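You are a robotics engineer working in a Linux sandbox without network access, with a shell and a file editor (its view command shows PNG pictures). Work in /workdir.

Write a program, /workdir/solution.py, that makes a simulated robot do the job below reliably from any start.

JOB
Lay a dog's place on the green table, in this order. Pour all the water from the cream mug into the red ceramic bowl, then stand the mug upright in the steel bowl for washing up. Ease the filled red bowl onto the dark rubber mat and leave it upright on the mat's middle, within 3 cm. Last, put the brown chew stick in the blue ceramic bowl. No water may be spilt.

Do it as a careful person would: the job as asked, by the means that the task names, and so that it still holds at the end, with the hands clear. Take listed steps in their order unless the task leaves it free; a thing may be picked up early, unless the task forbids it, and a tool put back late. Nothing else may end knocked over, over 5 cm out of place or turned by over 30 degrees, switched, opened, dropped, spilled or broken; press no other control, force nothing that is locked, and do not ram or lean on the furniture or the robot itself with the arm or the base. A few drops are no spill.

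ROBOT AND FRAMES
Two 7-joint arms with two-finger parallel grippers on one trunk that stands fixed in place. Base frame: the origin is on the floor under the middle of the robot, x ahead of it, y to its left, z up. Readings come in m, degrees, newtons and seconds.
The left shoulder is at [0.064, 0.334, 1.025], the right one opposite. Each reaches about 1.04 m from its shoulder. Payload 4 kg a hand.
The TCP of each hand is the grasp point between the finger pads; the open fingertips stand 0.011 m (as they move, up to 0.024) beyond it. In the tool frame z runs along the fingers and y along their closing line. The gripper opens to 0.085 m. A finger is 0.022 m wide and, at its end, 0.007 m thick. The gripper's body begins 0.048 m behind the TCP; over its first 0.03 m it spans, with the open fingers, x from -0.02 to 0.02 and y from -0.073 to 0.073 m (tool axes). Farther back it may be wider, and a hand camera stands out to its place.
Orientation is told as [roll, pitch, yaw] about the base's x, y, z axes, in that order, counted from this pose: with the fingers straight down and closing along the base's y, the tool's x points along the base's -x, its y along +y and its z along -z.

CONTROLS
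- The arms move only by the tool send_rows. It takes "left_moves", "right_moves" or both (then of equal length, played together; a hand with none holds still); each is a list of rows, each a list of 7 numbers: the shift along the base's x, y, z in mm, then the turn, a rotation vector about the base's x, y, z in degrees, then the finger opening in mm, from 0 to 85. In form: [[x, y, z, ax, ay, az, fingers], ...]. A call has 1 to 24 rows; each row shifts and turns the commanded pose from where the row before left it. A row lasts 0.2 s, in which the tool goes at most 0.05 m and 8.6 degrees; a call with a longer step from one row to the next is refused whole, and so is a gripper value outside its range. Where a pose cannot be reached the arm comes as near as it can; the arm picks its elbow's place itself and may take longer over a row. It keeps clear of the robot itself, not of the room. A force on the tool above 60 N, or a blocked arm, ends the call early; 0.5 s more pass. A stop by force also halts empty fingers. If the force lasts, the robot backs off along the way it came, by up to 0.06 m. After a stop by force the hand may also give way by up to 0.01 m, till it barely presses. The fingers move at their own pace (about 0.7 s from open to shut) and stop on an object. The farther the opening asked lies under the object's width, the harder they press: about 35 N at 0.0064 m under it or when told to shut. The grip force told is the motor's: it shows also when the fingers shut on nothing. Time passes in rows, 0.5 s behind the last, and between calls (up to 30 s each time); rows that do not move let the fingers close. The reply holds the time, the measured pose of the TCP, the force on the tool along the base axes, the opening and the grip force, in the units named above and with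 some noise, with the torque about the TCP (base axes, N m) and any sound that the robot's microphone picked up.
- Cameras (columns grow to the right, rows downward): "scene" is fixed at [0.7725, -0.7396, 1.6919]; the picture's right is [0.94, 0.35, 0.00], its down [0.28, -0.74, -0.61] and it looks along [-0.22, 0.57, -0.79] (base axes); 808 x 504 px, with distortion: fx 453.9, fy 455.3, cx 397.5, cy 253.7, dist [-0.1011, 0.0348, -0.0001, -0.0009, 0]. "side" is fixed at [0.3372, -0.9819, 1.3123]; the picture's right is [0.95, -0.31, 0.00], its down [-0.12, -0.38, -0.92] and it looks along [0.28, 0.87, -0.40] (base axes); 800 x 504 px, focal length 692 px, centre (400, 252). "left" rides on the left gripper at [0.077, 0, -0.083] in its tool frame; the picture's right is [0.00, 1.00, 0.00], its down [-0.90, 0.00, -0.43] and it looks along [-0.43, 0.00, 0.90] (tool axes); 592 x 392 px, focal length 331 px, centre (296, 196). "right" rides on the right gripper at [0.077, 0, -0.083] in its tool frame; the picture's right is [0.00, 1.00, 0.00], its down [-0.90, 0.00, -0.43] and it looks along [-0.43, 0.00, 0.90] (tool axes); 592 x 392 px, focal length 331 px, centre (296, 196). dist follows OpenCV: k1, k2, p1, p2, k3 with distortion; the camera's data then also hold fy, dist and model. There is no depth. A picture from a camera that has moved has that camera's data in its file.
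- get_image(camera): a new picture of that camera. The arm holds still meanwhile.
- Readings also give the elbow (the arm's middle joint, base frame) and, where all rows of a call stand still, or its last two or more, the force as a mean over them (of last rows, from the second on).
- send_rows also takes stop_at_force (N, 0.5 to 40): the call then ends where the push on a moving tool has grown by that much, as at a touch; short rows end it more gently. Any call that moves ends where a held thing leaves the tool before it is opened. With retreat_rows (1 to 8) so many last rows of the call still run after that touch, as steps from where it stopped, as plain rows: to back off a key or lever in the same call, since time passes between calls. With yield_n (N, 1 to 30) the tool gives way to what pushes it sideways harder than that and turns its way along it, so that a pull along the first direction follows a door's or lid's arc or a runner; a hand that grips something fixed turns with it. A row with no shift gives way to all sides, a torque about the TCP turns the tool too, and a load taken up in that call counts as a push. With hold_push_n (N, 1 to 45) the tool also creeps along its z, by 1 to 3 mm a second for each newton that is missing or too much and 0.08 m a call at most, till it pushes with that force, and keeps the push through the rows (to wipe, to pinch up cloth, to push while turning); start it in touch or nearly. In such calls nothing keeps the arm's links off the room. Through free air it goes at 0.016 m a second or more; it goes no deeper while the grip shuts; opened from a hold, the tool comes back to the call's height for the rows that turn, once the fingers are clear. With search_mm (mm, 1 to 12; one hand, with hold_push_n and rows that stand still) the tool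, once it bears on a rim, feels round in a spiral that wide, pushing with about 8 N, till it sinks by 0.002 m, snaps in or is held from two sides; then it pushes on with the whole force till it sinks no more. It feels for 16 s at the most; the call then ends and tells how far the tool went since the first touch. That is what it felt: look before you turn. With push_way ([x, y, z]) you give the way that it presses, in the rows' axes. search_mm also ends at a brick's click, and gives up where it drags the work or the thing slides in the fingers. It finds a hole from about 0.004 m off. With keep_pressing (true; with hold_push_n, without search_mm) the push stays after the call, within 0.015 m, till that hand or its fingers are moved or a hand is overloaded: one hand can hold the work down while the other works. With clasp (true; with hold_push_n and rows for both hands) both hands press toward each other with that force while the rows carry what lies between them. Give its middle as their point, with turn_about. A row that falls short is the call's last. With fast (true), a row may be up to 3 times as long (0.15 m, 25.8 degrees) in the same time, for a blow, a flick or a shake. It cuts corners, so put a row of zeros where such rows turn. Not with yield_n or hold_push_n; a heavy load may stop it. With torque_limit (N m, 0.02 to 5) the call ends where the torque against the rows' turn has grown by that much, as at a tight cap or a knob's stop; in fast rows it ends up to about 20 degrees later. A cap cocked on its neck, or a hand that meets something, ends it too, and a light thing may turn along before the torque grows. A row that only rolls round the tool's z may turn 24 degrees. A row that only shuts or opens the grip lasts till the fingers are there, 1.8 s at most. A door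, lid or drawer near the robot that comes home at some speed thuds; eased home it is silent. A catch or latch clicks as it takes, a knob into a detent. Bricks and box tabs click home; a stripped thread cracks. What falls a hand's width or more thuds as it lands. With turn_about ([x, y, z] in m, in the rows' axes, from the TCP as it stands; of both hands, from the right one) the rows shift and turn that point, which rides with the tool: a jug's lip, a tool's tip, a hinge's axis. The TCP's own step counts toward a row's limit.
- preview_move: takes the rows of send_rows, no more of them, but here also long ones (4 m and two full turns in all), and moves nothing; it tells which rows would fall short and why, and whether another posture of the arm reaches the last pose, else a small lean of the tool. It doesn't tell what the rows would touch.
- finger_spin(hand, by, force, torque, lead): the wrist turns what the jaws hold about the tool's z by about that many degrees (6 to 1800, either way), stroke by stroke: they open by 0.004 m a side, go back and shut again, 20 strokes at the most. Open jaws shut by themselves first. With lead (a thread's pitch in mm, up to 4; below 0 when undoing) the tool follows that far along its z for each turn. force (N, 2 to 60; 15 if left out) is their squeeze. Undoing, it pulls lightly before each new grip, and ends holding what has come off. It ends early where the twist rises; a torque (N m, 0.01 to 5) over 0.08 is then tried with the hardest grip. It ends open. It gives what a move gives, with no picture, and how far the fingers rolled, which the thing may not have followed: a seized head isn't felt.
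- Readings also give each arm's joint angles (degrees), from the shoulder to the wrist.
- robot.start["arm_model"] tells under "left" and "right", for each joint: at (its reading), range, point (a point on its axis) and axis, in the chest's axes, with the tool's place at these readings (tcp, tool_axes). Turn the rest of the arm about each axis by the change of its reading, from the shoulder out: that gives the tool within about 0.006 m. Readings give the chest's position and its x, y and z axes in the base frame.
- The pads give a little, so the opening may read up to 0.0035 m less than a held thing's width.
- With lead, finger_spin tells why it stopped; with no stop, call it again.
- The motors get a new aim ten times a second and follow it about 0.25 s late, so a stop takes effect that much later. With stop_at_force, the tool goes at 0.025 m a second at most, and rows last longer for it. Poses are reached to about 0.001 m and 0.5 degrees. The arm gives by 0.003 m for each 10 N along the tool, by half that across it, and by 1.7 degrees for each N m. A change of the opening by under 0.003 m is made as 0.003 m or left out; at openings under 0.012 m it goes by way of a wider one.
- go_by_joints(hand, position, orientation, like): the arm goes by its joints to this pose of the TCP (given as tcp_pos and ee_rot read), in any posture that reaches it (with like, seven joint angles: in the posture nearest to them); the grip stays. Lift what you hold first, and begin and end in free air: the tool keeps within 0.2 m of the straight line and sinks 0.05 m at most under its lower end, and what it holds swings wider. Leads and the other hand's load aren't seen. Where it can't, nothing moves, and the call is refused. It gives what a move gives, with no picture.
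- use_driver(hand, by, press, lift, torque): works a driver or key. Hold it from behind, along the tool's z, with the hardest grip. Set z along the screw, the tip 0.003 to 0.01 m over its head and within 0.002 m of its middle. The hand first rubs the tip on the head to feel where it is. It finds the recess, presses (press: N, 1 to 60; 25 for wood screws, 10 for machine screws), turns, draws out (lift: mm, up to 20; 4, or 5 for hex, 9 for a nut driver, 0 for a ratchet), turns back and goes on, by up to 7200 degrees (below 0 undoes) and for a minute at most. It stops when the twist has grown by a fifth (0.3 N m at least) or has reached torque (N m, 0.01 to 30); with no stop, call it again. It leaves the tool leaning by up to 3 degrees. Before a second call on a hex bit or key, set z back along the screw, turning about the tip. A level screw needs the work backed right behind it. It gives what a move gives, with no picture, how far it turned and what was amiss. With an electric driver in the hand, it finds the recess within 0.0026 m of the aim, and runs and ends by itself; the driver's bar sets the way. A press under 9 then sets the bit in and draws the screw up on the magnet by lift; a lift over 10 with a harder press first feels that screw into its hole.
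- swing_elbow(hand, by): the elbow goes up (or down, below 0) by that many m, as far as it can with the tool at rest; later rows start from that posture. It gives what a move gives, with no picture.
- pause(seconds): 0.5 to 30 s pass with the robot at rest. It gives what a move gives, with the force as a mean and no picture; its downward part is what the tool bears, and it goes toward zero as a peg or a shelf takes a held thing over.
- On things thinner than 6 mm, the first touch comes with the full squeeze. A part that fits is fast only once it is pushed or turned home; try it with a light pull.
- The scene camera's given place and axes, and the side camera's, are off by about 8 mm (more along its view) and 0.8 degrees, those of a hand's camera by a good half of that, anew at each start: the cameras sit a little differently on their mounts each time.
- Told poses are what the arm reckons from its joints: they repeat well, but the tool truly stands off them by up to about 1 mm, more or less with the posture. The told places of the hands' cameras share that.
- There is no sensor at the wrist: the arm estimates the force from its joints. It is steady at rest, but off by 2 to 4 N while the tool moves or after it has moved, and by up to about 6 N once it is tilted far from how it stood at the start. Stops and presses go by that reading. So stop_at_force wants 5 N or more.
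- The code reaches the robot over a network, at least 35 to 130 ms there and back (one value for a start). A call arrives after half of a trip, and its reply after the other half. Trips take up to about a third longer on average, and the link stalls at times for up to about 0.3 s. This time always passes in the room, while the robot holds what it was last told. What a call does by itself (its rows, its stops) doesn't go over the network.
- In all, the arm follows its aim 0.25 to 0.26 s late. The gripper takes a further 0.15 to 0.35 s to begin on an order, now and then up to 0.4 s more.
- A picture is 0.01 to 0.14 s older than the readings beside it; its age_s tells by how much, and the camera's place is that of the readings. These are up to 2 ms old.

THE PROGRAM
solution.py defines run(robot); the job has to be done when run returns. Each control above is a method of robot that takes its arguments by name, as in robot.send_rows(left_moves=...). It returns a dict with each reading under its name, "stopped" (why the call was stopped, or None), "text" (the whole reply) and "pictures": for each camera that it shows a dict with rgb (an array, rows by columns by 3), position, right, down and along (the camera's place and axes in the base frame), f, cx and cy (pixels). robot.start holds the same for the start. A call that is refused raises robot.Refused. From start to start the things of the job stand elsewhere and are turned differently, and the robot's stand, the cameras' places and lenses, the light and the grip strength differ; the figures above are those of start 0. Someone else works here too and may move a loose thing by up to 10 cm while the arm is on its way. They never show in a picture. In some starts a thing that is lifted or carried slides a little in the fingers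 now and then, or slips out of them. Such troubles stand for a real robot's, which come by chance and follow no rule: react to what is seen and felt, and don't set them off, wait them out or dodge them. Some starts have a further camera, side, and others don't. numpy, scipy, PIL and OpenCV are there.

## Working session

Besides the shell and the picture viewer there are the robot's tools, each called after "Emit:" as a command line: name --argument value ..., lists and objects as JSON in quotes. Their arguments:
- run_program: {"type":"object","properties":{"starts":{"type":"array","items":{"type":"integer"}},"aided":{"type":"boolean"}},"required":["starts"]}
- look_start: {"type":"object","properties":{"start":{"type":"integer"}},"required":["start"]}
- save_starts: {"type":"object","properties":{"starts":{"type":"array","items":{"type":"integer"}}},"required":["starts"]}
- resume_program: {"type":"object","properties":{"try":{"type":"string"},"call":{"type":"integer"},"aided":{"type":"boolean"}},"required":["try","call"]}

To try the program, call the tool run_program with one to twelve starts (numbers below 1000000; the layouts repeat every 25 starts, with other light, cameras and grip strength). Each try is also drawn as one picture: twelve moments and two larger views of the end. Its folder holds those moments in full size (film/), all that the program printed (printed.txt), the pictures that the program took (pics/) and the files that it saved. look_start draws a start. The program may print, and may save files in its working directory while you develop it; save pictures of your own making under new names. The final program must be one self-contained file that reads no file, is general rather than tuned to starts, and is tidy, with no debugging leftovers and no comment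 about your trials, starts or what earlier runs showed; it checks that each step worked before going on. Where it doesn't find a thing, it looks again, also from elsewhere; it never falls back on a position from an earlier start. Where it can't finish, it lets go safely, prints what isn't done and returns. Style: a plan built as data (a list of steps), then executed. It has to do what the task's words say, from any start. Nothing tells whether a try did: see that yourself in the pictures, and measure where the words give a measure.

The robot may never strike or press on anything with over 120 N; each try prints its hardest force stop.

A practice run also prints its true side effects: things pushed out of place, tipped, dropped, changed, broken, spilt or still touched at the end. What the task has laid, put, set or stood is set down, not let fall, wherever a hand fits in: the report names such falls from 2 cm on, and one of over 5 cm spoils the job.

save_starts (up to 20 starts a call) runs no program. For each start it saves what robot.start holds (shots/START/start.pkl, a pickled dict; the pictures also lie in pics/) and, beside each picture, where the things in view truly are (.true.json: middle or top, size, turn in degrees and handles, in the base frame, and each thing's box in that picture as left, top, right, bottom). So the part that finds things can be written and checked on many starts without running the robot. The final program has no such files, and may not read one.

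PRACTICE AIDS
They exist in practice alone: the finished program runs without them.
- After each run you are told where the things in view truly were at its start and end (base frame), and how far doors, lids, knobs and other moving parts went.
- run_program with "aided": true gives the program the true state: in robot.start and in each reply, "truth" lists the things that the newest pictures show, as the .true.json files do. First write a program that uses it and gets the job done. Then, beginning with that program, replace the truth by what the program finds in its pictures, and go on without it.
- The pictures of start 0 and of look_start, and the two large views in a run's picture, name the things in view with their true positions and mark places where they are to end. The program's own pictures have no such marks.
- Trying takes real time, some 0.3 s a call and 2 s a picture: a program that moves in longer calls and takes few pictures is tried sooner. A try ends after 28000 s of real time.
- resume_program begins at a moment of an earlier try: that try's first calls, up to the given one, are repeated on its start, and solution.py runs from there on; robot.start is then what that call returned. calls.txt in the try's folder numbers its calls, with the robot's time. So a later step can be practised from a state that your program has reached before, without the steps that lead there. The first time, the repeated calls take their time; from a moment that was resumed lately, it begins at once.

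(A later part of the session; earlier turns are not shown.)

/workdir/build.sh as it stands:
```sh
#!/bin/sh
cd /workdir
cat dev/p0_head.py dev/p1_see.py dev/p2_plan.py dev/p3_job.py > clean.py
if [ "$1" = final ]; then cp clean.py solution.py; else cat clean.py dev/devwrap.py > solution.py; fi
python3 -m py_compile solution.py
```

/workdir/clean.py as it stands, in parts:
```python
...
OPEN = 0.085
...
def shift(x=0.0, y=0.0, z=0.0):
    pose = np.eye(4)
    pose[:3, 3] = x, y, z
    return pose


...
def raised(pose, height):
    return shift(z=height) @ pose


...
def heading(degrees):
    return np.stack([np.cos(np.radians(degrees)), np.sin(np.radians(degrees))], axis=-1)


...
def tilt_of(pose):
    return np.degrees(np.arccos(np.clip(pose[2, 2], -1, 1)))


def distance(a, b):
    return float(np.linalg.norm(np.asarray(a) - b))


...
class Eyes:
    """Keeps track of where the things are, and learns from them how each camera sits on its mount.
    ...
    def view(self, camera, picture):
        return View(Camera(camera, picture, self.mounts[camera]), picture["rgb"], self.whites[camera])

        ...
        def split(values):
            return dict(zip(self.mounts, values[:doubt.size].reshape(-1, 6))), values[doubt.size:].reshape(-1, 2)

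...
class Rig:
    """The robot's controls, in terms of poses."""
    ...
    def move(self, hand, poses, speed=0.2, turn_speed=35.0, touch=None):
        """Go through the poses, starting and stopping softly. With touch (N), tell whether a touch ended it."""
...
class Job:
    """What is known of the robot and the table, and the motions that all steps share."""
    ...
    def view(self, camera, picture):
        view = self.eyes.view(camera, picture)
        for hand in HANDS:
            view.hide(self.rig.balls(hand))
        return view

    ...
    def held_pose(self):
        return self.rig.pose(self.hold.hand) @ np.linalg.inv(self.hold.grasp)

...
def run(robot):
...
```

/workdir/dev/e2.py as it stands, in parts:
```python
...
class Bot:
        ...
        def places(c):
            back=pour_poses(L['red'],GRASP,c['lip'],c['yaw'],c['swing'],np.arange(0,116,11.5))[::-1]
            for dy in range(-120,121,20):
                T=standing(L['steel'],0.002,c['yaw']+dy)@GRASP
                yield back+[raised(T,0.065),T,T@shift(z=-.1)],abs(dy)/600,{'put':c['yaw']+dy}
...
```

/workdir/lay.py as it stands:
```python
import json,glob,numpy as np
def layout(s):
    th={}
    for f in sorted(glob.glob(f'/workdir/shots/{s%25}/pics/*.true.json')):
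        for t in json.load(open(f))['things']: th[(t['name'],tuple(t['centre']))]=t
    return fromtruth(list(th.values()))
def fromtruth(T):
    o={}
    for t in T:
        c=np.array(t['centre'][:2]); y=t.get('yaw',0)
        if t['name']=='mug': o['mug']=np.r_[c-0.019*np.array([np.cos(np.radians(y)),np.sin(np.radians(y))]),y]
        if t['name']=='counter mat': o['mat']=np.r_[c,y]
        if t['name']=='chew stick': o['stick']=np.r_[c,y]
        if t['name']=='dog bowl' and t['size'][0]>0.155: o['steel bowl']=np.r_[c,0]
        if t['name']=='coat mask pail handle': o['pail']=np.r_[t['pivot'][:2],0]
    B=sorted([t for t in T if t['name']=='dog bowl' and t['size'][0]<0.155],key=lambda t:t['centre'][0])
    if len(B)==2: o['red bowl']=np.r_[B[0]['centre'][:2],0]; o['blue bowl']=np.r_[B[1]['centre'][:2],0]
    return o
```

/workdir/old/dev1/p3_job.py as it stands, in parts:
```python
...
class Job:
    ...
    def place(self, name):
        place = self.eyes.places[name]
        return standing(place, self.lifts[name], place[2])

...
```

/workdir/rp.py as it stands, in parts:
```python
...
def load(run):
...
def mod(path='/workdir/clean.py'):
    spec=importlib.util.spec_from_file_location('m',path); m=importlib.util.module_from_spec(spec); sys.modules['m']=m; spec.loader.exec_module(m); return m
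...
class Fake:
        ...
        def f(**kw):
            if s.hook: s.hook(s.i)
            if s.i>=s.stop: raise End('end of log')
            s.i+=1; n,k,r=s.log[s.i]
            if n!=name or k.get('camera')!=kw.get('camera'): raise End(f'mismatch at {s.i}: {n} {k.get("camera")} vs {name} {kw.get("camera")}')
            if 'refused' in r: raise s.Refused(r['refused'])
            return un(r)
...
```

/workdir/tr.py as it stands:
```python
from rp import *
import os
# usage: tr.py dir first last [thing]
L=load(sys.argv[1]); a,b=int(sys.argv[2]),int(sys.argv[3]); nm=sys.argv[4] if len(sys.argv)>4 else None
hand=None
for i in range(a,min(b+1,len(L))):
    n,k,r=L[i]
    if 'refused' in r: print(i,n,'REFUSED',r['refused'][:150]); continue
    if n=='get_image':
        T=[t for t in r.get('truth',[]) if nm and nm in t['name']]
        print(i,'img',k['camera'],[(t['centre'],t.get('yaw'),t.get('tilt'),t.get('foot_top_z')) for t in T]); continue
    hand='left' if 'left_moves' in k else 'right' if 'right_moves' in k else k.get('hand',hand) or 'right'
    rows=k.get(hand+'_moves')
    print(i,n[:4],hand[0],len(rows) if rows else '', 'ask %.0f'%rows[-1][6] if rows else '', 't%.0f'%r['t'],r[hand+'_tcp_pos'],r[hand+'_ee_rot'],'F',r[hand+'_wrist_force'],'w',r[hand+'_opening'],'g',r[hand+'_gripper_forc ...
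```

```bash
cd /workdir && python3 tr.py 25_1018 136 149 'dog bowl' | cut -c1-230; cat > dbgnote.py <<'E'
from rp import *
from lay import fromtruth
m=mod()
def go(tag):
    L=load(tag); f=Fake(L); out=[]
    m.print=lambda *a: None
    _follow=m.Eyes.follow; _note=m.Eyes.note; cur={}
    def note(e,name,s): cur['s']=s[0]; cur['before']=e.places.get(name,np.zeros(3)).copy(); _note(e,name,s); cur['reset']=len(e.stays[name])==1
    def follow(e,name,view):
        cur.clear(); r=_follow(e,name,view)
        if r:
            T=[t for t in L[f.i][2].get('truth',[]) if {'mug':'mug','stick':'stick','mat':'mat'}.get(name,'dog bowl') in t['name'] and 'pail' not in t['name']]
            def c(t): return np.array(t['centre'][:2])-(0.019*m.heading(t['yaw']) if name=='mug' else 0)
            if T:
                t=min((c(t) for t in T),key=lambda p:m.distance(p,e.places[name][:2])); s=cur['s']
                out.append((tag,f.i,name,view.camera.name,round(s.share,2),round(s.spread*1e3,2),round(m.distance(s.place[:2],t)*1e3,1),round(m.distance(cur['before'][:2],t)*1e3,1),round(m.distance(e.places[name][:2],t)*1e3,1),cur['reset']))
        return r
    m.Eyes.follow=follow; m.Eyes.note=note
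    try: m.run(f)
    except End as e: print(tag,e)
    m.Eyes.follow=_follow; m.Eyes.note=_note
    return out
if __name__=='__main__':
    from multiprocessing import Pool
    R=sum(Pool(4).map(go,sys.argv[1:],1),[]); pickle.dump(R,open('v/notes.pkl','wb'))
    print('tag call name cam share spread sightErr before after reset')
    for r in R:
        if r[-1] or r[8]>4: print(*r)
E
nproc; OMP_NUM_THREADS=1 python3 dbgnote.py 25_45 25_46 25_47 25_48 25_49 25_1001 25_1003 25_1006 25_1009 25_1012 25_1015 25_1018 24_20 24_21
```

```text
136 img left [([0.465, 0.07, 0.824], -86.0, 0, [0.801, 0.847]), ([0.682, 0.09, 0.824], 180.0, 0, [0.799, 0.848]), ([0.787, -0.112, 0.822], -108.0, 0, [0.799, 0.845])]
137 go_b l   t273 [0.5628, 0.0097, 1.1902] [-0.3, 25.1, 135.0] F [-0.2, 0.1, -1.5] w 0.0851 g 0.0 
138 img left [([0.465, 0.07, 0.824], -86.0, 0, [0.801, 0.847]), ([0.682, 0.09, 0.824], 180.0, 0, [0.799, 0.848]), ([0.787, -0.112, 0.822], -108.0, 0, [0.799, 0.845])]
139 go_b l   t276 [0.2991, 0.5194, 1.2204] [-0.2, 10.0, -179.9] F [0.5, -0.1, 0.5] w 0.0851 g 0.0 
140 go_b r   t283 [0.5832, -0.1287, 1.0904] [9.3, 29.7, -84.7] F [0.1, -1.1, 0.5] w 0.0851 g 0.0 
141 send r 8 ask 85 t285 [0.6459, -0.1295, 0.9136] [9.1, 29.7, -84.8] F [0.3, 0.1, 2.1] w 0.0851 g 0.1 
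142 send r 1 ask 32 t287 [0.6459, -0.1295, 0.914] [9.1, 29.6, -84.8] F [0.5, 0.0, 2.2] w 0.0315 g 0.2 
143 img right [([0.465, 0.07, 0.824], -86.0, 0, [0.801, 0.847]), ([0.682, 0.09, 0.824], 180.0, 0, [0.799, 0.848]), ([0.787, -0.112, 0.822], -108.0, 0, [0.799, 0.845])]
144 send r 8 ask 32 t290 [0.6502, -0.1113, 0.8836] [9.1, 29.6, -84.8] F [-0.2, -1.1, 0.0] w 0.0315 g 0.1 
145 img right [([0.465, 0.07, 0.824], -86.0, 0, [0.801, 0.847]), ([0.682, 0.09, 0.824], 180.0, 0, [0.799, 0.848]), ([0.776, -0.062, 0.822], -112.0, 0, [0.799, 0.845])]
146 send r 7 ask 32 t292 [0.6519, -0.0984, 0.8631] [9.1, 29.6, -84.8] F [-0.9, 0.0, 0.9] w 0.0315 g 0.1 
147 img right [([0.465, 0.07, 0.824], -86.0, 0, [0.801, 0.847]), ([0.682, 0.09, 0.824], 180.0, 0, [0.799, 0.848]), ([0.776, -0.062, 0.822], -112.0, 0, [0.799, 0.845])]
148 send r 6 ask 32 t294 [0.6554, -0.0899, 0.8459] [9.4, 29.9, -84.9] F [-0.3, 0.4, 0.4] w 0.0315 g 0.0 
149 img right [([0.465, 0.07, 0.824], -86.0, 0, [0.801, 0.847]), ([0.682, 0.09, 0.824], 180.0, 0, [0.799, 0.848]), ([0.776, -0.062, 0.822], -112.0, 0, [0.799, 0.845])]
2
tag call name cam share spread sightErr before after reset
25_46 74 red bowl right 0.92 0.31 1.7 3.0 1.7 True
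25_48 17 mug left 0.88 0.34 1.2 5.7 1.2 True
25_48 81 red bowl scene 0.31 2.95 13.6 1.3 13.6 True
25_49 142 stick side 0.84 0.94 2.1 91.0 2.1 True
25_1006 70 red bowl right 0.83 0.31 4.4 0.2 4.4 True
25_1006 72 red bowl right 0.79 0.34 4.7 4.4 4.3 False
25_1006 74 red bowl right 0.77 0.36 4.5 4.3 4.4 False
25_1006 76 red bowl right 0.69 0.4 4.8 4.4 4.3 False
25_1006 78 red bowl right 0.6 0.37 4.1 4.3 4.4 False
25_1009 146 stick side 0.78 1.61 2.7 68.8 2.7 True
25_1015 17 mug left 0.96 0.34 2.1 4.6 2.1 True
25_1015 153 stick right 0.91 0.45 3.9 88.4 3.9 True
25_1018 156 blue bowl right 0.54 0.44 0.8 51.3 0.8 True
24_21 73 red bowl right 0.88 0.31 4.5 1.4 4.5 True
24_21 75 red bowl right 0.75 0.34 4.4 4.5 4.6 False
24_21 77 red bowl right 0.85 0.31 4.6 4.6 4.5 False
24_21 79 red bowl right 0.6 0.35 4.2 4.5 4.6 False
24_21 81 red bowl right 0.4 0.55 4.4 4.6 4.6 False
```

```bash
cd /workdir && cat > spoil.py <<'E'
from rp import *
m=mod()
def go(tag):
    L=load(tag); f=Fake(L); out=[]
    m.print=lambda *a: None
    _lal=m.Job.look_at_load
    def lal(job):
        v=_lal(job); h=job.hold
        if h.name=='red bowl':
            b,n=((np.hypot(*g[:2,3]),g[2,3]) for g in (h.first_grasp,h.grasp)); p=job.held_pose()
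            T=min((t for t in L[f.i][2].get('truth',[]) if 'dog bowl' in t['name']),key=lambda t:m.distance(t['centre'][:2],p[:2,3]))
            c=(p@[0,0,0.0225,1])[:3]
            out.append((f.i,np.round((np.array(n)-b)*1e3,1),round(m.tilt_of(h.first_grasp@np.linalg.inv(h.grasp)),1),np.round((c-T['centre'])*1e3,1),T['tilt'],round(T['foot_top_z'][0]-0.8,3)))
        return v
    m.Job.look_at_load=lal
    try: m.run(f)
    except End as e: print(tag,e)
    m.Job.look_at_load=_lal
    w=max(out,key=lambda o:np.linalg.norm(o[1]))
    return tag,'worst',*w,'lowest foot',min(o[-1] for o in out),'highest',max(o[-1] for o in out)
if __name__=='__main__':
    from multiprocessing import Pool
    for r in Pool(2).map(go,sys.argv[1:],1): print(*r)
E
OMP_NUM_THREADS=1 python3 spoil.py 25_45 25_46 25_47 25_48 25_49 25_1001 25_1003 25_1006 25_1009 25_1012 25_1015 25_1018 24_20 24_21
```

```text
25_45 worst 86 [-2.2 -2. ] 0.9 [-2.7  1.9  2.6] 1 0.014 lowest foot 0.011 highest 0.014
25_46 worst 114 [-0.2  2.8] 1.9 [-0.2  1.2 -2.6] 1 0.015 lowest foot 0.015 highest 0.016
25_47 worst 99 [-3.2 -1.1] 1.0 [-3.  -0.   1.8] 0 0.015 lowest foot 0.012 highest 0.016
25_48 worst 127 [-3.7 -3.1] 0.8 [-2.3 -4.4  3.5] 2 0.012 lowest foot 0.01 highest 0.015
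25_49 worst 82 [-0.1  0.4] 0.9 [1.6 1.5 0.2] 1 0.016 lowest foot 0.012 highest 0.016
25_1001 worst 81 [-2.8 -1.3] 1.4 [-2.3  1.8  1.8] 1 0.013 lowest foot 0.012 highest 0.014
25_1003 worst 81 [-1.   0.6] 1.3 [ 0.5 -0.3 -0.5] 1 0.015 lowest foot 0.015 highest 0.016
25_1006 worst 113 [-2.7  5. ] 1.1 [ 2.5 -3.4 -2.5] 2 0.014 lowest foot 0.009 highest 0.016
25_1009 worst 82 [-3.2 -1.8] 1.4 [-1.8  1.7  2.3] 0 0.015 lowest foot 0.012 highest 0.015
25_1012 worst 83 [-2.4 -0.3] 1.6 [-1.8  1.1  0.2] 0 0.015 lowest foot 0.013 highest 0.015
25_1015 worst 84 [0. 0.] 0.0 [-0.5 -1.4 -0.1] 0 0.015 lowest foot 0.015 highest 0.017
25_1018 worst 117 [-0.8  3.3] 2.0 [-1.5  0.1  0.9] 2 0.01 lowest foot 0.009 highest 0.015
24_20 worst 84 [-3.2 -0.4] 0.6 [-1.4  1.2  1.1] 1 0.013 lowest foot 0.011 highest 0.014
24_21 worst 84 [0. 0.] 0.0 [ 4.3 -1.6  0. ] 0 0.016 lowest foot 0.015 highest 0.017
```

```bash
cd /workdir && ./build.sh final && cmp solution.py old/final_v1.py && cmp solution.py runs/023_start20/solution.py && echo same && grep -nE "open\(|pickle|truth|imwrite|import os" solution.py
```

```text
same
```

Emit:
run_program --starts '[2000,3002,4004,5005,6007,7008,8010,9011,10013,11014,12016,13019]' --aided false

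```text
start 2000: the program ran to its end; ended at 336 s after 180 calls; force stops 0; side effects: none; picture: runs/026_start2000/film.png
truly, at the start (base frame, m): mug middle [0.488, -0.396, 0.847], turned -39.0 degrees; dog bowl middle [0.67, -0.305, 0.822], turned 180.0 degrees; dog bowl middle [0.78, -0.055, 0.824], turned 180.0 degrees; counter mat middle [0.56, -0.075, 0.801], turned -90.0 degrees; chew stick middle [0.912, -0.417, 0.807], turned -149.0 degrees; dog bowl middle [0.891, -0.257, 0.822], turned 70.0 degrees; coat mask pail handle middle [0.629, 0.12, 0.937], turned to 42.3 degrees (shut -100.0, open 100.0); coat mask pail middle [0.615, 0.155, 0.856], turned -158.0 degrees; bath front flap middle [0.378, -0.591, 0.801], turned to -0.0 degrees (shut 0.0, open 88.0)
truly, at the end (base frame, m): mug middle [0.795, -0.055, 0.851], turned 6.0 degrees; dog bowl middle [0.563, -0.074, 0.824], turned -176.0 degrees; dog bowl middle [0.78, -0.055, 0.824], turned 180.0 degrees; counter mat middle [0.56, -0.075, 0.801], turned -90.0 degrees; chew stick middle [0.892, -0.258, 0.825], turned -149.0 degrees; dog bowl middle [0.891, -0.257, 0.822], turned 70.0 degrees; bath front flap middle [0.378, -0.591, 0.801], turned to -0.0 degrees (shut 0.0, open 88.0)
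truly, parts that move: coat mask pail handle turns from -100 (shut) to 100 (open) degrees: 42.3 at the start, 42.3 to 42.3 on the way, 42.3 at the end; bath front flap turns from 0 (shut) to 88 (open) degrees: -0 at the start, -0 to -0 on the way, -0 at the end; coat balm pail handle turns from -100 (shut) to 100 (open) degrees: 100 at the start, 100 to 100 on the way, 100 at the end
look over the table with the hands clear
pour the water into the red bowl
stand the mug in the steel bowl
look over the table with the hands clear
ease the red bowl onto the mat
look over the table with the hands clear
put the stick in the blue bowl
look over the table with the hands clear
the dog's place is laid

start 3002: the program ran to its end; ended at 400 s after 207 calls; force stops 0; side effects: none; picture: runs/026_start3002/film.png
truly, at the start (base frame, m): mug middle [0.349, -0.208, 0.847], turned -180.0 degrees; dog bowl middle [0.535, -0.174, 0.822], turned 80.0 degrees; dog bowl middle [0.64, 0.14, 0.824], turned 180.0 degrees; counter mat middle [0.403, 0.086, 0.801], turned -95.0 degrees; chew stick middle [0.799, -0.218, 0.807], turned 36.0 degrees; dog bowl middle [0.71, -0.03, 0.822], turned 180.0 degrees; coat mask pail handle middle [0.489, 0.315, 0.937], turned to 42.3 degrees (shut -100.0, open 100.0)
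truly, at the end (base frame, m): mug middle [0.633, 0.127, 0.851], turned -120.0 degrees; dog bowl middle [0.404, 0.085, 0.824], turned 75.0 degrees; dog bowl middle [0.64, 0.14, 0.824], turned 180.0 degrees; counter mat middle [0.403, 0.086, 0.801], turned -95.0 degrees; chew stick middle [0.709, -0.029, 0.825], turned 38.0 degrees; dog bowl middle [0.71, -0.03, 0.822], turned 180.0 degrees; coat mask pail handle middle [0.489, 0.315, 0.937], turned to 42.3 degrees (shut -100.0, open 100.0); bath front flap middle [0.428, -0.591, 0.801], turned to -0.0 degrees (shut 0.0, open 88.0); shampoo bottle middle [0.09, -0.675, 0.876], turned 180.0 degrees; coat mask pail middle [0.475, 0.35, 0.856], turned -158.0 degrees
truly, parts that move: coat mask pail handle turns from -100 (shut) to 100 (open) degrees: 42.3 at the start, 42.3 to 42.3 on the way, 42.3 at the end; bath front flap turns from 0 (shut) to 88 (open) degrees: -0 at the start, -0 to -0 on the way, -0 at the end; coat balm pail handle turns from -100 (shut) to 100 (open) degrees: 100 at the start, 100 to 100 on the way, 100 at the end
look over the table with the hands clear
pour the water into the red bowl
stand the mug in the steel bowl
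look over the table with the hands clear
ease the red bowl onto the mat
look over the table with the hands clear
put the stick in the blue bowl
  setback: the stick has been moved
look over the table with the hands clear
put the stick in the blue bowl
look over the table with the hands clear
the dog's place is laid

start 4004: the program ran to its end; ended at 338 s after 182 calls; force stops 0; side effects: none; picture: runs/026_start4004/film.png
truly, at the start (base frame, m): mug middle [0.428, -0.062, 0.847], turned -90.0 degrees; dog bowl middle [0.591, -0.041, 0.822], turned -1.0 degrees; dog bowl middle [0.73, 0.186, 0.824], turned 180.0 degrees; counter mat middle [0.51, 0.166, 0.801], turned -90.0 degrees; chew stick middle [0.799, -0.157, 0.807], turned -102.0 degrees; dog bowl middle [0.8, 0.016, 0.822], turned 180.0 degrees; coat mask pail handle middle [0.579, 0.361, 0.937], turned to 42.3 degrees (shut -100.0, open 100.0); coat mask pail middle [0.565, 0.396, 0.856], turned -158.0 degrees
truly, at the end (base frame, m): mug middle [0.732, 0.173, 0.851], turned -81.0 degrees; dog bowl middle [0.51, 0.165, 0.824], turned -2.0 degrees; dog bowl middle [0.73, 0.186, 0.824], turned 180.0 degrees; counter mat middle [0.51, 0.166, 0.801], turned -90.0 degrees; chew stick middle [0.799, 0.017, 0.824], turned -132.0 degrees; dog bowl middle [0.8, 0.016, 0.822], turned 180.0 degrees; coat mask pail handle middle [0.579, 0.361, 0.937], turned to 42.3 degrees (shut -100.0, open 100.0); bath front flap middle [0.328, -0.641, 0.801], turned to -0.0 degrees (shut 0.0, open 88.0)
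truly, parts that move: coat mask pail handle turns from -100 (shut) to 100 (open) degrees: 42.3 at the start, 42.3 to 42.3 on the way, 42.3 at the end; bath front flap turns from 0 (shut) to 88 (open) degrees: -0 at the start, -0 to -0 on the way, -0 at the end; coat balm pail handle turns from -100 (shut) to 100 (open) degrees: 100 at the start, 100 to 100 on the way, 100 at the end
look over the table with the hands clear
pour the water into the red bowl
stand the mug in the steel bowl
look over the table with the hands clear
ease the red bowl onto the mat
look over the table with the hands clear
put the stick in the blue bowl
look over the table with the hands clear
the dog's place is laid

start 5005: the program ran to its end; ended at 318 s after 177 calls; force stops 0; side effects: none; picture: runs/026_start5005/film.png
truly, at the start (base frame, m): mug middle [0.432, -0.045, 0.847], turned -115.0 degrees; dog bowl middle [0.62, 0.034, 0.822], turned 180.0 degrees; dog bowl middle [0.73, 0.284, 0.824], turned 180.0 degrees; counter mat middle [0.51, 0.264, 0.801], turned -90.0 degrees; chew stick middle [0.788, -0.035, 0.807], turned 54.0 degrees; dog bowl middle [0.8, 0.114, 0.822], turned 180.0 degrees
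truly, at the end (base frame, m): mug middle [0.743, 0.282, 0.851], turned -20.0 degrees; dog bowl middle [0.509, 0.267, 0.824], turned 176.0 degrees; dog bowl middle [0.73, 0.284, 0.824], turned 180.0 degrees; counter mat middle [0.51, 0.264, 0.801], turned -90.0 degrees; chew stick middle [0.799, 0.114, 0.825], turned 39.0 degrees; dog bowl middle [0.8, 0.113, 0.822], turned -180.0 degrees; coat mask pail handle middle [0.579, 0.459, 0.937], turned to 42.3 degrees (shut -100.0, open 100.0); bath front flap middle [0.328, -0.591, 0.801], turned to -0.0 degrees (shut 0.0, open 88.0)
truly, parts that move: bath front flap turns from 0 (shut) to 88 (open) degrees: -0 at the start, -0 to -0 on the way, -0 at the end; coat mask pail handle turns from -100 (shut) to 100 (open) degrees: 42.3 at the start, 42.3 to 42.3 on the way, 42.3 at the end; coat balm pail handle turns from -100 (shut) to 100 (open) degrees: 100 at the start, 100 to 100 on the way, 100 at the end
look over the table with the hands clear
pour the water into the red bowl
stand the mug in the steel bowl
look over the table with the hands clear
ease the red bowl onto the mat
look over the table with the hands clear
put the stick in the blue bowl
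look over the table with the hands clear
the dog's place is laid

start 6007: the program ran to its end; ended at 332 s after 176 calls; force stops 0; side effects: none; picture: runs/026_start6007/film.png
truly, at the start (base frame, m): mug middle [0.441, -0.283, 0.847], turned 15.0 degrees; dog bowl middle [0.62, -0.186, 0.822], turned 180.0 degrees; dog bowl middle [0.702, 0.062, 0.824], turned -94.0 degrees; counter mat middle [0.51, 0.044, 0.801], turned -90.0 degrees; chew stick middle [0.82, -0.254, 0.807], turned -167.0 degrees; dog bowl middle [0.862, -0.127, 0.822], turned 8.0 degrees; coat mask pail handle middle [0.579, 0.239, 0.937], turned to 42.3 degrees (shut -100.0, open 100.0); coat mask pail middle [0.565, 0.274, 0.856], turned -158.0 degrees; bath front flap middle [0.328, -0.591, 0.801], turned to -0.0 degrees (shut 0.0, open 88.0); folding grooming table middle [0.648, 0.064, 0.4], turned 180.0 degrees
truly, at the end (base frame, m): mug middle [0.714, 0.069, 0.851], turned 35.0 degrees; dog bowl middle [0.512, 0.044, 0.824], turned 175.0 degrees; dog bowl middle [0.702, 0.062, 0.824], turned -94.0 degrees; counter mat middle [0.51, 0.044, 0.801], turned -90.0 degrees; chew stick middle [0.861, -0.126, 0.824], turned -167.0 degrees; dog bowl middle [0.862, -0.127, 0.822], turned 9.0 degrees; bath front flap middle [0.328, -0.591, 0.801], turned to -0.0 degrees (shut 0.0, open 88.0)
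truly, parts that move: coat mask pail handle turns from -100 (shut) to 100 (open) degrees: 42.3 at the start, 42.3 to 42.3 on the way, 42.3 at the end; bath front flap turns from 0 (shut) to 88 (open) degrees: -0 at the start, -0 to -0 on the way, -0 at the end; coat balm pail handle turns from -100 (shut) to 100 (open) degrees: 100 at the start, 100 to 100 on the way, 100 at the end
look over the table with the hands clear
pour the water into the red bowl
stand the mug in the steel bowl
look over the table with the hands clear
ease the red bowl onto the mat
look over the table with the hands clear
put the stick in the blue bowl
look over the table with the hands clear
the dog's place is laid

start 7008: the program ran to its end; ended at 320 s after 176 calls; force stops 0; side effects: none; picture: runs/026_start7008/film.png
truly, at the start (base frame, m): mug middle [0.381, -0.231, 0.847], turned -135.0 degrees; dog bowl middle [0.542, -0.11, 0.822], turned 180.0 degrees; dog bowl middle [0.652, 0.14, 0.824], turned 180.0 degrees; counter mat middle [0.432, 0.12, 0.801], turned -90.0 degrees; chew stick middle [0.684, -0.217, 0.807], turned 126.0 degrees; dog bowl middle [0.773, -0.028, 0.822], turned 90.0 degrees; coat mask pail handle middle [0.501, 0.315, 0.937], turned to 42.3 degrees (shut -100.0, open 100.0); coat mask pail middle [0.487, 0.35, 0.856], turned -158.0 degrees
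truly, at the end (base frame, m): mug middle [0.662, 0.137, 0.851], turned -19.0 degrees; dog bowl middle [0.43, 0.12, 0.824], turned -176.0 degrees; dog bowl middle [0.652, 0.14, 0.824], turned 180.0 degrees; counter mat middle [0.432, 0.12, 0.801], turned -90.0 degrees; chew stick middle [0.772, -0.028, 0.825], turned 141.0 degrees; dog bowl middle [0.773, -0.028, 0.822], turned 90.0 degrees; coat mask pail handle middle [0.501, 0.315, 0.937], turned to 42.3 degrees (shut -100.0, open 100.0); bath front flap middle [0.378, -0.591, 0.801], turned to -0.0 degrees (shut 0.0, open 88.0)
truly, parts that move: coat mask pail handle turns from -100 (shut) to 100 (open) degrees: 42.3 at the start, 42.3 to 42.3 on the way, 42.3 at the end; bath front flap turns from 0 (shut) to 88 (open) degrees: -0 at the start, -0 to -0 on the way, -0 at the end; coat balm pail handle turns from -100 (shut) to 100 (open) degrees: 100 at the start, 100 to 100 on the way, 100 at the end
look over the table with the hands clear
pour the water into the red bowl
stand the mug in the steel bowl
look over the table with the hands clear
ease the red bowl onto the mat
look over the table with the hands clear
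put the stick in the blue bowl
look over the table with the hands clear
the dog's place is laid

start 8010: the program ran to its end; ended at 560 s after 270 calls; force stops 0; side effects: none; picture: runs/026_start8010/film.png
truly, at the start (base frame, m): mug middle [0.459, -0.113, 0.847], turned -177.0 degrees; dog bowl middle [0.636, -0.037, 0.822], turned 169.0 degrees; dog bowl middle [0.73, 0.203, 0.824], turned 180.0 degrees; counter mat middle [0.51, 0.183, 0.801], turned -90.0 degrees; chew stick middle [0.83, -0.135, 0.807], turned 112.0 degrees; dog bowl middle [0.862, 0.022, 0.822], turned 91.0 degrees; coat mask pail handle middle [0.579, 0.378, 0.937], turned to 42.3 degrees (shut -100.0, open 100.0); coat mask pail middle [0.565, 0.413, 0.856], turned -158.0 degrees; folding grooming table middle [0.648, 0.203, 0.4], turned 180.0 degrees
truly, at the end (base frame, m): mug middle [0.72, 0.202, 0.851], turned -176.0 degrees; dog bowl middle [0.51, 0.185, 0.824], turned 172.0 degrees; dog bowl middle [0.73, 0.203, 0.824], turned 180.0 degrees; counter mat middle [0.51, 0.183, 0.801], turned -90.0 degrees; chew stick middle [0.863, 0.023, 0.825], turned 142.0 degrees; dog bowl middle [0.862, 0.021, 0.822], turned 91.0 degrees; coat mask pail handle middle [0.579, 0.378, 0.937], turned to 42.3 degrees (shut -100.0, open 100.0); bath front flap middle [0.328, -0.591, 0.801], turned to -0.0 degrees (shut 0.0, open 88.0)
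truly, parts that move: coat mask pail handle turns from -100 (shut) to 100 (open) degrees: 42.3 at the start, 42.3 to 42.3 on the way, 42.3 at the end; bath front flap turns from 0 (shut) to 88 (open) degrees: -0 at the start, -0 to -0 on the way, -0 at the end; coat balm pail handle turns from -100 (shut) to 100 (open) degrees: 100 at the start, 100 to 100 on the way, 100 at the end
look over the table with the hands clear
pour the water into the red bowl
stand the mug in the steel bowl
look over the table with the hands clear
ease the red bowl onto the mat
  setback: the red bowl is sliding out of the fingers
look over the table with the hands clear
ease the red bowl onto the mat
  setback: the red bowl is sliding out of the fingers
look over the table with the hands clear
ease the red bowl onto the mat
look over the table with the hands clear
put the stick in the blue bowl
  setback: the stick has been moved
look over the table with the hands clear
put the stick in the blue bowl
look over the table with the hands clear
the dog's place is laid

start 9011: the program ran to its end; ended at 451 s after 231 calls; force stops 0; side effects: none; picture: runs/026_start9011/film.png
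truly, at the start (base frame, m): mug middle [0.426, -0.039, 0.847], turned 0.0 degrees; dog bowl middle [0.597, -0.163, 0.822], turned -84.0 degrees; dog bowl middle [0.73, 0.16, 0.824], turned 180.0 degrees; counter mat middle [0.51, 0.14, 0.801], turned -90.0 degrees; chew stick middle [0.752, -0.194, 0.807], turned -115.0 degrees; dog bowl middle [0.779, -0.018, 0.822], turned -174.0 degrees; coat mask pail handle middle [0.579, 0.335, 0.937], turned to 42.3 degrees (shut -100.0, open 100.0); coat mask pail middle [0.565, 0.37, 0.856], turned -158.0 degrees
truly, at the end (base frame, m): mug middle [0.745, 0.159, 0.851], turned -1.0 degrees; dog bowl middle [0.512, 0.14, 0.824], turned -87.0 degrees; dog bowl middle [0.73, 0.16, 0.824], turned 180.0 degrees; counter mat middle [0.51, 0.14, 0.801], turned -90.0 degrees; chew stick middle [0.778, -0.019, 0.824], turned -145.0 degrees; dog bowl middle [0.78, -0.018, 0.822], turned -174.0 degrees; bath front flap middle [0.328, -0.641, 0.801], turned to -0.0 degrees (shut 0.0, open 88.0); coat mask pail handle middle [0.579, 0.335, 0.937], turned to 42.3 degrees (shut -100.0, open 100.0)
truly, parts that move: coat mask pail handle turns from -100 (shut) to 100 (open) degrees: 42.3 at the start, 42.3 to 42.3 on the way, 42.3 at the end; bath front flap turns from 0 (shut) to 88 (open) degrees: -0 at the start, -0 to -0 on the way, -0 at the end; coat balm pail handle turns from -100 (shut) to 100 (open) degrees: 100 at the start, 100 to 100 on the way, 100 at the end
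look over the table with the hands clear
pour the water into the red bowl
  setback: the mug is sliding out of the fingers
look over the table with the hands clear
pour the water into the red bowl
stand the mug in the steel bowl
look over the table with the hands clear
ease the red bowl onto the mat
look over the table with the hands clear
put the stick in the blue bowl
look over the table with the hands clear
  setback: the right hand fell short of its goal
look over the table with the hands clear
  setback: the right hand fell short of its goal
look over the table with the hands clear
  setback: the right hand fell short of its goal
look over the table with the hands clear
  setback: the right hand fell short of its goal
look over the table with the hands clear
  setback: the right hand fell short of its goal
look over the table with the hands clear
  setback: the right hand fell short of its goal
look over the table with the hands clear
  setback: the right hand fell short of its goal
look over the table with the hands clear
  setback: the right hand fell short of its goal
look over the table with the hands clear
  setback: the right hand fell short of its goal
look over the table with the hands clear
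  setback: the right hand fell short of its goal
look over the table with the hands clear
  setback: the right hand fell short of its goal
look over the table with the hands clear
  setback: the right hand fell short of its goal
look over the table with the hands clear
  setback: the right hand fell short of its goal
look over the table with the hands clear
  setback: the right hand fell short of its goal
look over the table with the hands clear
the dog's place is laid

start 10013: the program ran to its end; ended at 356 s after 177 calls; force stops 0; side effects: none; picture: runs/026_start10013/film.png
truly, at the start (base frame, m): mug middle [0.423, -0.12, 0.847], turned 176.0 degrees; dog bowl middle [0.578, -0.16, 0.822], turned 180.0 degrees; dog bowl middle [0.703, 0.083, 0.824], turned 74.0 degrees; counter mat middle [0.468, 0.07, 0.801], turned -90.0 degrees; chew stick middle [0.786, -0.283, 0.807], turned 71.0 degrees; dog bowl middle [0.743, -0.107, 0.822], turned -1.0 degrees; coat mask pail handle middle [0.537, 0.265, 0.937], turned to 42.3 degrees (shut -100.0, open 100.0); coat mask pail middle [0.523, 0.3, 0.856], turned -158.0 degrees
truly, at the end (base frame, m): mug middle [0.691, 0.084, 0.851], turned 176.0 degrees; dog bowl middle [0.47, 0.071, 0.824], turned -175.0 degrees; dog bowl middle [0.703, 0.083, 0.824], turned 74.0 degrees; counter mat middle [0.468, 0.07, 0.801], turned -90.0 degrees; chew stick middle [0.748, -0.108, 0.824], turned 73.0 degrees; dog bowl middle [0.743, -0.107, 0.822], turned -1.0 degrees; bath front flap middle [0.378, -0.641, 0.801], turned to -0.0 degrees (shut 0.0, open 88.0); coat mask pail handle middle [0.537, 0.265, 0.937], turned to 42.3 degrees (shut -100.0, open 100.0)
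truly, parts that move: coat mask pail handle turns from -100 (shut) to 100 (open) degrees: 42.3 at the start, 42.3 to 42.3 on the way, 42.3 at the end; bath front flap turns from 0 (shut) to 88 (open) degrees: -0 at the start, -0 to -0 on the way, -0 at the end; coat balm pail handle turns from -100 (shut) to 100 (open) degrees: 100 at the start, 100 to 100 on the way, 100 at the end
look over the table with the hands clear
pour the water into the red bowl
stand the mug in the steel bowl
look over the table with the hands clear
ease the red bowl onto the mat
look over the table with the hands clear
put the stick in the blue bowl
look over the table with the hands clear
the dog's place is laid

start 11014: the program ran to its end; ended at 426 s after 200 calls; force stops 0; side effects: none; picture: runs/026_start11014/film.png
truly, at the start (base frame, m): mug middle [0.449, 0.062, 0.847], turned -147.0 degrees; dog bowl middle [0.62, 0.057, 0.822], turned 180.0 degrees; dog bowl middle [0.73, 0.307, 0.824], turned 180.0 degrees; counter mat middle [0.51, 0.287, 0.801], turned -90.0 degrees; chew stick middle [0.76, -0.062, 0.807], turned 40.0 degrees; dog bowl middle [0.854, 0.107, 0.822], turned 77.0 degrees
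truly, at the end (base frame, m): mug middle [0.722, 0.301, 0.851], turned -151.0 degrees; dog bowl middle [0.513, 0.287, 0.824], turned -175.0 degrees; dog bowl middle [0.73, 0.307, 0.824], turned 180.0 degrees; counter mat middle [0.51, 0.287, 0.801], turned -90.0 degrees; chew stick middle [0.853, 0.107, 0.825], turned 40.0 degrees; dog bowl middle [0.854, 0.106, 0.822], turned 77.0 degrees; coat mask pail handle middle [0.579, 0.482, 0.937], turned to 42.3 degrees (shut -100.0, open 100.0); bath front flap middle [0.328, -0.541, 0.801], turned to -0.0 degrees (shut 0.0, open 88.0)
truly, parts that move: bath front flap turns from 0 (shut) to 88 (open) degrees: -0 at the start, -0 to -0 on the way, -0 at the end; coat mask pail handle turns from -100 (shut) to 100 (open) degrees: 42.3 at the start, 42.3 to 42.3 on the way, 42.3 at the end; coat balm pail handle turns from -100 (shut) to 100 (open) degrees: 100 at the start, 100 to 100 on the way, 100 at the end
look over the table with the hands clear
pour the water into the red bowl
stand the mug in the steel bowl
look over the table with the hands clear
ease the red bowl onto the mat
look over the table with the hands clear
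put the stick in the blue bowl
  setback: the stick has been moved
look over the table with the hands clear
put the stick in the blue bowl
look over the table with the hands clear
the dog's place is laid

start 12016: the program ran to its end; ended at 345 s after 178 calls; force stops 0; side effects: none; picture: runs/026_start12016/film.png
truly, at the start (base frame, m): mug middle [0.441, -0.126, 0.847], turned -106.0 degrees; dog bowl middle [0.596, -0.06, 0.822], turned 180.0 degrees; dog bowl middle [0.706, 0.19, 0.824], turned 180.0 degrees; counter mat middle [0.486, 0.17, 0.801], turned -90.0 degrees; chew stick middle [0.765, -0.185, 0.807], turned 92.0 degrees; dog bowl middle [0.798, -0.006, 0.822], turned -80.0 degrees; coat mask pail handle middle [0.555, 0.365, 0.937], turned to 42.3 degrees (shut -100.0, open 100.0); coat mask pail middle [0.541, 0.4, 0.856], turned -158.0 degrees; folding grooming table middle [0.624, 0.19, 0.4], turned 180.0 degrees
truly, at the end (base frame, m): mug middle [0.718, 0.186, 0.851], turned -21.0 degrees; dog bowl middle [0.486, 0.171, 0.824], turned -175.0 degrees; dog bowl middle [0.706, 0.19, 0.824], turned 180.0 degrees; counter mat middle [0.486, 0.17, 0.801], turned -90.0 degrees; chew stick middle [0.797, -0.005, 0.824], turned 137.0 degrees; dog bowl middle [0.797, -0.006, 0.822], turned -80.0 degrees; shampoo bottle middle [0.14, -0.625, 0.876], turned 180.0 degrees; coat mask pail handle middle [0.555, 0.365, 0.937], turned to 42.3 degrees (shut -100.0, open 100.0); bath salts box middle [0.1, -0.715, 0.873], turned 180.0 degrees
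truly, parts that move: coat mask pail handle turns from -100 (shut) to 100 (open) degrees: 42.3 at the start, 42.3 to 42.3 on the way, 42.3 at the end; coat balm pail handle turns from -100 (shut) to 100 (open) degrees: 100 at the start, 100 to 100 on the way, 100 at the end; bath front flap turns from 0 (shut) to 88 (open) degrees: -0 at the start, -0 to -0 on the way, -0 at the end
look over the table with the hands clear
pour the water into the red bowl
stand the mug in the steel bowl
look over the table with the hands clear
ease the red bowl onto the mat
look over the table with the hands clear
put the stick in the blue bowl
look over the table with the hands clear
the dog's place is laid

start 13019: the program ran to its end; ended at 322 s after 178 calls; force stops 0; side effects: none; picture: runs/026_start13019/film.png
truly, at the start (base frame, m): mug middle [0.456, -0.165, 0.847], turned -47.0 degrees; dog bowl middle [0.62, -0.046, 0.822], turned 180.0 degrees; dog bowl middle [0.73, 0.204, 0.824], turned 180.0 degrees; counter mat middle [0.51, 0.184, 0.801], turned -90.0 degrees; chew stick middle [0.88, -0.094, 0.807], turned -21.0 degrees; dog bowl middle [0.8, 0.034, 0.822], turned 180.0 degrees; coat mask pail handle middle [0.579, 0.379, 0.937], turned to 42.3 degrees (shut -100.0, open 100.0)
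truly, at the end (base frame, m): mug middle [0.736, 0.19, 0.851], turned -62.0 degrees; dog bowl middle [0.51, 0.185, 0.824], turned -175.0 degrees; dog bowl middle [0.73, 0.204, 0.824], turned 180.0 degrees; counter mat middle [0.51, 0.184, 0.801], turned -90.0 degrees; chew stick middle [0.801, 0.035, 0.824], turned -20.0 degrees; dog bowl middle [0.8, 0.034, 0.822], turned -180.0 degrees; coat mask pail handle middle [0.579, 0.379, 0.937], turned to 42.3 degrees (shut -100.0, open 100.0); bath front flap middle [0.328, -0.591, 0.801], turned to -0.0 degrees (shut 0.0, open 88.0)
truly, parts that move: coat mask pail handle turns from -100 (shut) to 100 (open) degrees: 42.3 at the start, 42.3 to 42.3 on the way, 42.3 at the end; bath front flap turns from 0 (shut) to 88 (open) degrees: -0 at the start, -0 to -0 on the way, -0 at the end; coat balm pail handle turns from -100 (shut) to 100 (open) degrees: 100 at the start, 100 to 100 on the way, 100 at the end
look over the table with the hands clear
pour the water into the red bowl
stand the mug in the steel bowl
look over the table with the hands clear
ease the red bowl onto the mat
look over the table with the hands clear
put the stick in the blue bowl
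look over the table with the hands clear
the dog's place is laid
```

```bash
cd /workdir && tail -50 runs/026_start9011/calls.txt | tr '\n' ';'; ls runs/026_start9011/film; ls runs/026_start9011/pics | grep png | tail -18 | tr '\n' ' '
```

```text
182 364.7 s get_image;183 367.6 s send_rows;184 367.7 s get_image;185 370.3 s send_rows;186 370.4 s get_image;187 372.8 s send_rows;188 372.9 s get_image;189 375.2 s send_rows;190 375.4 s get_image;191 377.3 s send_rows;192 379.7 s send_rows;193 379.8 s get_image;194 381.5 s send_rows;195 381.7 s get_image;196 381.9 s get_image;197 385.4 s send_rows;198 385.5 s get_image;199 388.9 s send_rows;200 392.1 s send_rows;201 393.8 s send_rows;202 396.8 s send_rows;203 398.3 s send_rows;204 399.6 s send_rows;205 400.9 s send_rows;206 402.2 s send_rows;207 403.6 s send_rows;208 404.6 s send_rows;209 405.6 s send_rows;210 406.7 s send_rows;211 407.7 s send_rows;212 408.8 s send_rows;213 409.8 s send_rows;214 410.8 s send_rows;215 411.9 s send_rows;216 412.9 s send_rows;217 415.4 s send_rows;218 421.4 s go_by_joints;219 423.2 s send_rows;220 423.4 s get_image;221 423.5 s get_image;222 429.3 s go_by_joints;223 429.4 s get_image;224 433.8 s go_by_joints;225 434.0 s get_image;226 437.5 s go_by_joints;227 443.6 s go_by_joints;228 443.7 s get_image;229 448.0 s go_by_joints;230 448.1 s get_image;231 451.2 s go_by_joints;00_0s.png
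01_19s.png
02_70s.png
03_99s.png
04_147s.png
05_188s.png
06_243s.png
07_276s.png
08_291s.png
09_325s.png
10_423s.png
11_451s.png
200_right.png 204_left.png 206_left.png 212_right.png 214_right.png 216_right.png 218_right.png 220_right.png 223_right.png 225_right.png 226_scene.png 228_right.png 251_scene.png 252_side.png 254_right.png 256_right.png 259_left.png 262_left.png 
```

View /workdir/runs/026_start9011/film.png

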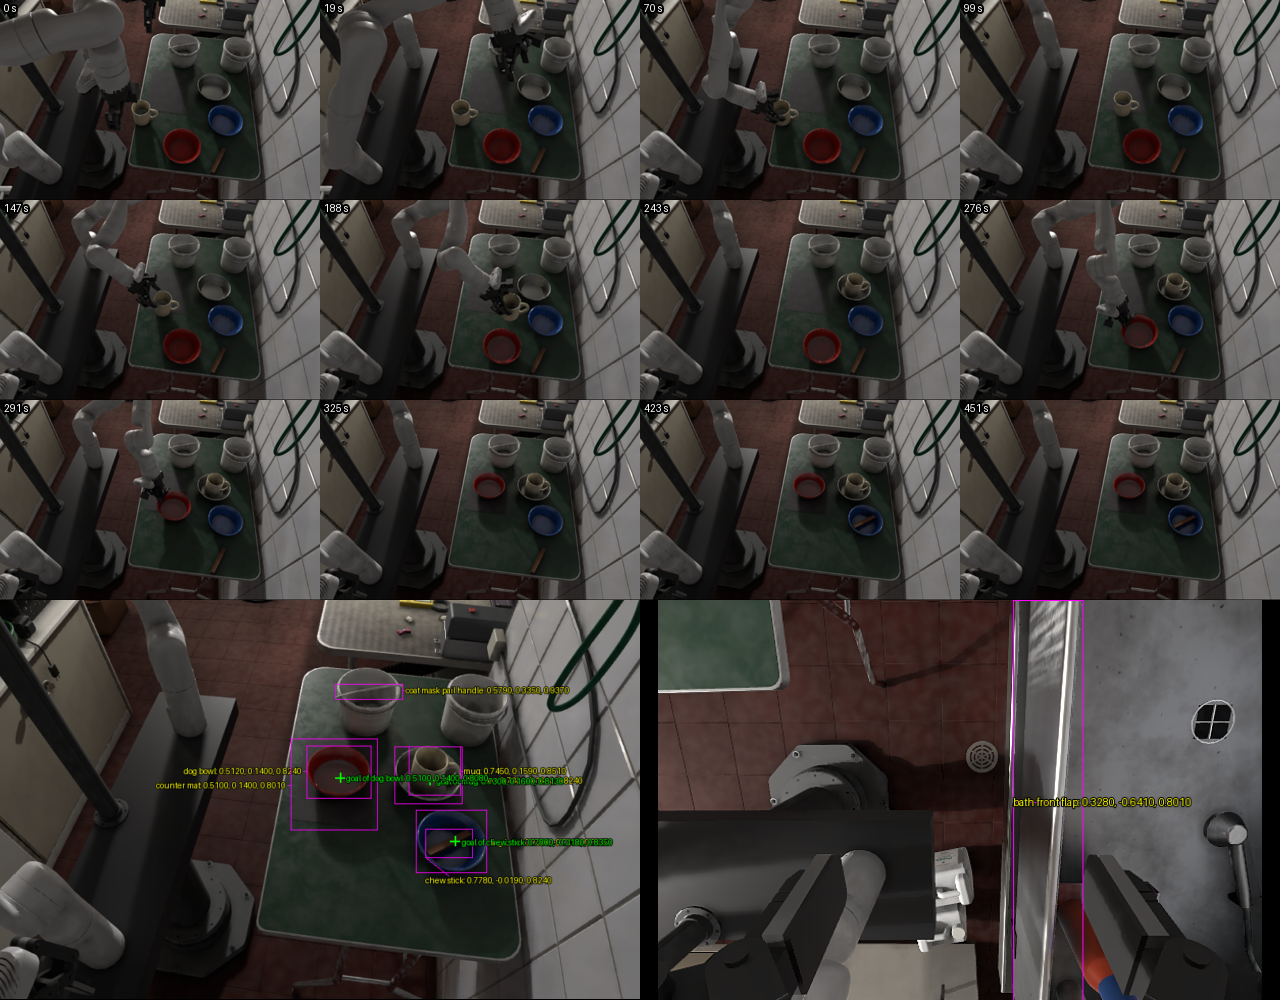

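```bash
cd /workdir && cat clean.py > solution.py && cat >> solution.py <<'E'


def run(robot):
    def show(r):
        print({k: r[k] for k in r if k.startswith('right') and k.split('_')[-1] in ('pos', 'rot', 'angles', 'elbow', 'force') or k in ('right_joint angles','t')}, r.get('stopped'))
        print('   ', r['text'].split('chest axes')[-1][70:])
    print(list(robot.start)); show(robot.start)
    state = dict(robot.start)
    rig = Rig.__new__(Rig); rig.robot, rig.state, rig.asked = robot, state, {'right': 0.032, 'left': OPEN}
    _call = Rig.call
    def call(self, control, **kw):
        r = _call(self, control, **kw)
        if 'right_moves' in kw: print(len(kw['right_moves']), np.sum(kw['right_moves'], axis=0).round(1))
        show(r); return r
    Rig.call = call
    for _ in range(5):
        pose = rig.pose('right'); x, _, z = pose[:3, 3]; rise = max(1.09 - z, 0)
        try:
            rig.move('right', [raised(pose, min(rise, 0.06)), shift(min(0, 0.633 - x), 0, rise) @ pose], 0.15); break
        except Setback as s: print(s)
E
```

```text
(no output)
```

Emit:
resume_program --try "026_start9011" --call 202 --aided true

```text
start 9011: the program ran to its end; ended at 403 s after 5 calls; force stops 0; side effects: none; picture: runs/027_start9011/film.png
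truly, at the start (base frame, m): mug middle [0.426, -0.039, 0.847], turned 0.0 degrees; dog bowl middle [0.597, -0.163, 0.822], turned -84.0 degrees; dog bowl middle [0.73, 0.16, 0.824], turned 180.0 degrees; counter mat middle [0.51, 0.14, 0.801], turned -90.0 degrees; chew stick middle [0.752, -0.194, 0.807], turned -115.0 degrees; dog bowl middle [0.779, -0.018, 0.822], turned -174.0 degrees; coat mask pail handle middle [0.579, 0.335, 0.937], turned to 42.3 degrees (shut -100.0, open 100.0); coat mask pail middle [0.565, 0.37, 0.856], turned -158.0 degrees
truly, at the end (base frame, m): mug middle [0.745, 0.159, 0.851], turned -1.0 degrees; dog bowl middle [0.512, 0.14, 0.824], turned -87.0 degrees; dog bowl middle [0.73, 0.16, 0.824], turned 180.0 degrees; counter mat middle [0.51, 0.14, 0.801], turned -90.0 degrees; chew stick middle [0.778, -0.019, 0.824], turned -145.0 degrees; dog bowl middle [0.78, -0.018, 0.822], turned -174.0 degrees; folding grooming table middle [0.648, 0.16, 0.4], turned 180.0 degrees; coat balm pail handle middle [0.871, 0.324, 0.904], turned to 100.0 degrees (shut -100.0, open 100.0); coat mask pail handle middle [0.579, 0.335, 0.937], turned to 42.3 degrees (shut -100.0, open 100.0); coat balm pail middle [0.845, 0.37, 0.865], turned -150.0 degrees
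truly, parts that move: coat mask pail handle turns from -100 (shut) to 100 (open) degrees: 42.3 at the start, 42.3 to 42.3 on the way, 42.3 at the end; bath front flap turns from 0 (shut) to 88 (open) degrees: -0 at the start, -0 to -0 on the way, -0 at the end; coat balm pail handle turns from -100 (shut) to 100 (open) degrees: 100 at the start, 100 to 100 on the way, 100 at the end
left_wrist_force', 'left_moment', 'left_opening', 'left_gripper_force', 'left_joint angles', 'left_elbow', 'right_tcp_pos', 'right_ee_rot', 'right_wrist_force', 'right_moment', 'right_opening', 'right_gripper_force', 'right_joint angles', 'right_elbow', "right joints allow a turn about the tool's z of", 'chest position', 'chest axes', 'truth', 'pictures', 'arm_model']
{'t': 396.8, 'right_tcp_pos': [0.7562, -0.034, 0.9399], 'right_ee_rot': [-0.5, 11.7, -144.9], 'right_wrist_force': [-0.3, 1.3, -1.8], 'right_gripper_force': 0.1, 'right_joint angles': [16.7, 71.9, -73.2, 13.1, 68.1, 92.3, 5.2], 'right_elbow': [0.4441, -0.2249, 1.1612]} None
    
11 [-123.2    0.   150.1    0.     0.     0.   352. ]
{'t': 398.2, 'right_tcp_pos': [0.7549, -0.0341, 0.9691], 'right_ee_rot': [-0.3, 12.0, -145.0], 'right_wrist_force': [0.4, 0.2, -1.1], 'right_gripper_force': 0.1, 'right_joint angles': [21.5, 71.0, -71.7, 2.3, 68.3, 96.5, 10.7], 'right_elbow': [0.4319, -0.1938, 1.1679]} None
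    
the right hand fell short of its goal
10 [-121.9    0.   120.9    0.     0.     0.   320. ]
{'t': 399.5, 'right_tcp_pos': [0.7523, -0.0351, 0.9814], 'right_ee_rot': [0.0, 12.4, -145.0], 'right_wrist_force': [1.3, 0.0, -1.1], 'right_gripper_force': 0.0, 'right_joint angles': [21.4, 70.0, -71.4, 2.6, 68.1, 97.0, 10.5], 'right_elbow': [0.4301, -0.1949, 1.175]} None
    
the right hand fell short of its goal
10 [-119.3    0.   108.6    0.     0.     0.   320. ]
{'t': 400.8, 'right_tcp_pos': [0.7506, -0.0359, 0.9944], 'right_ee_rot': [0.2, 12.9, -144.9], 'right_wrist_force': [0.6, 0.6, -0.6], 'right_gripper_force': 0.1, 'right_joint angles': [21.7, 69.0, -71.0, 2.0, 67.9, 97.7, 10.8], 'right_elbow': [0.427, -0.1951, 1.181]} None
    
the right hand fell short of its goal
10 [-117.6    0.    95.6    0.     0.     0.   320. ]
{'t': 402.1, 'right_tcp_pos': [0.7481, -0.036, 1.0063], 'right_ee_rot': [0.3, 13.3, -144.8], 'right_wrist_force': [0.5, -0.7, -0.6], 'right_gripper_force': 0.0, 'right_joint angles': [21.7, 68.0, -72.0, 2.2, 68.9, 98.2, 10.6], 'right_elbow': [0.4238, -0.196, 1.188]} None
    
the right hand fell short of its goal
9 [-115.1    0.    83.7    0.     0.     0.   288. ]
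{'t': 403.2, 'right_tcp_pos': [0.7474, -0.0376, 1.0129], 'right_ee_rot': [0.4, 13.5, -144.8], 'right_wrist_force': [0.1, -1.4, 0.9], 'right_gripper_force': 0.1, 'right_joint angles': [22.1, 67.6, -71.7, 1.1, 68.9, 98.7, 11.2], 'right_elbow': [0.4221, -0.194, 1.1901]} None
    
the right hand fell short of its goal
```

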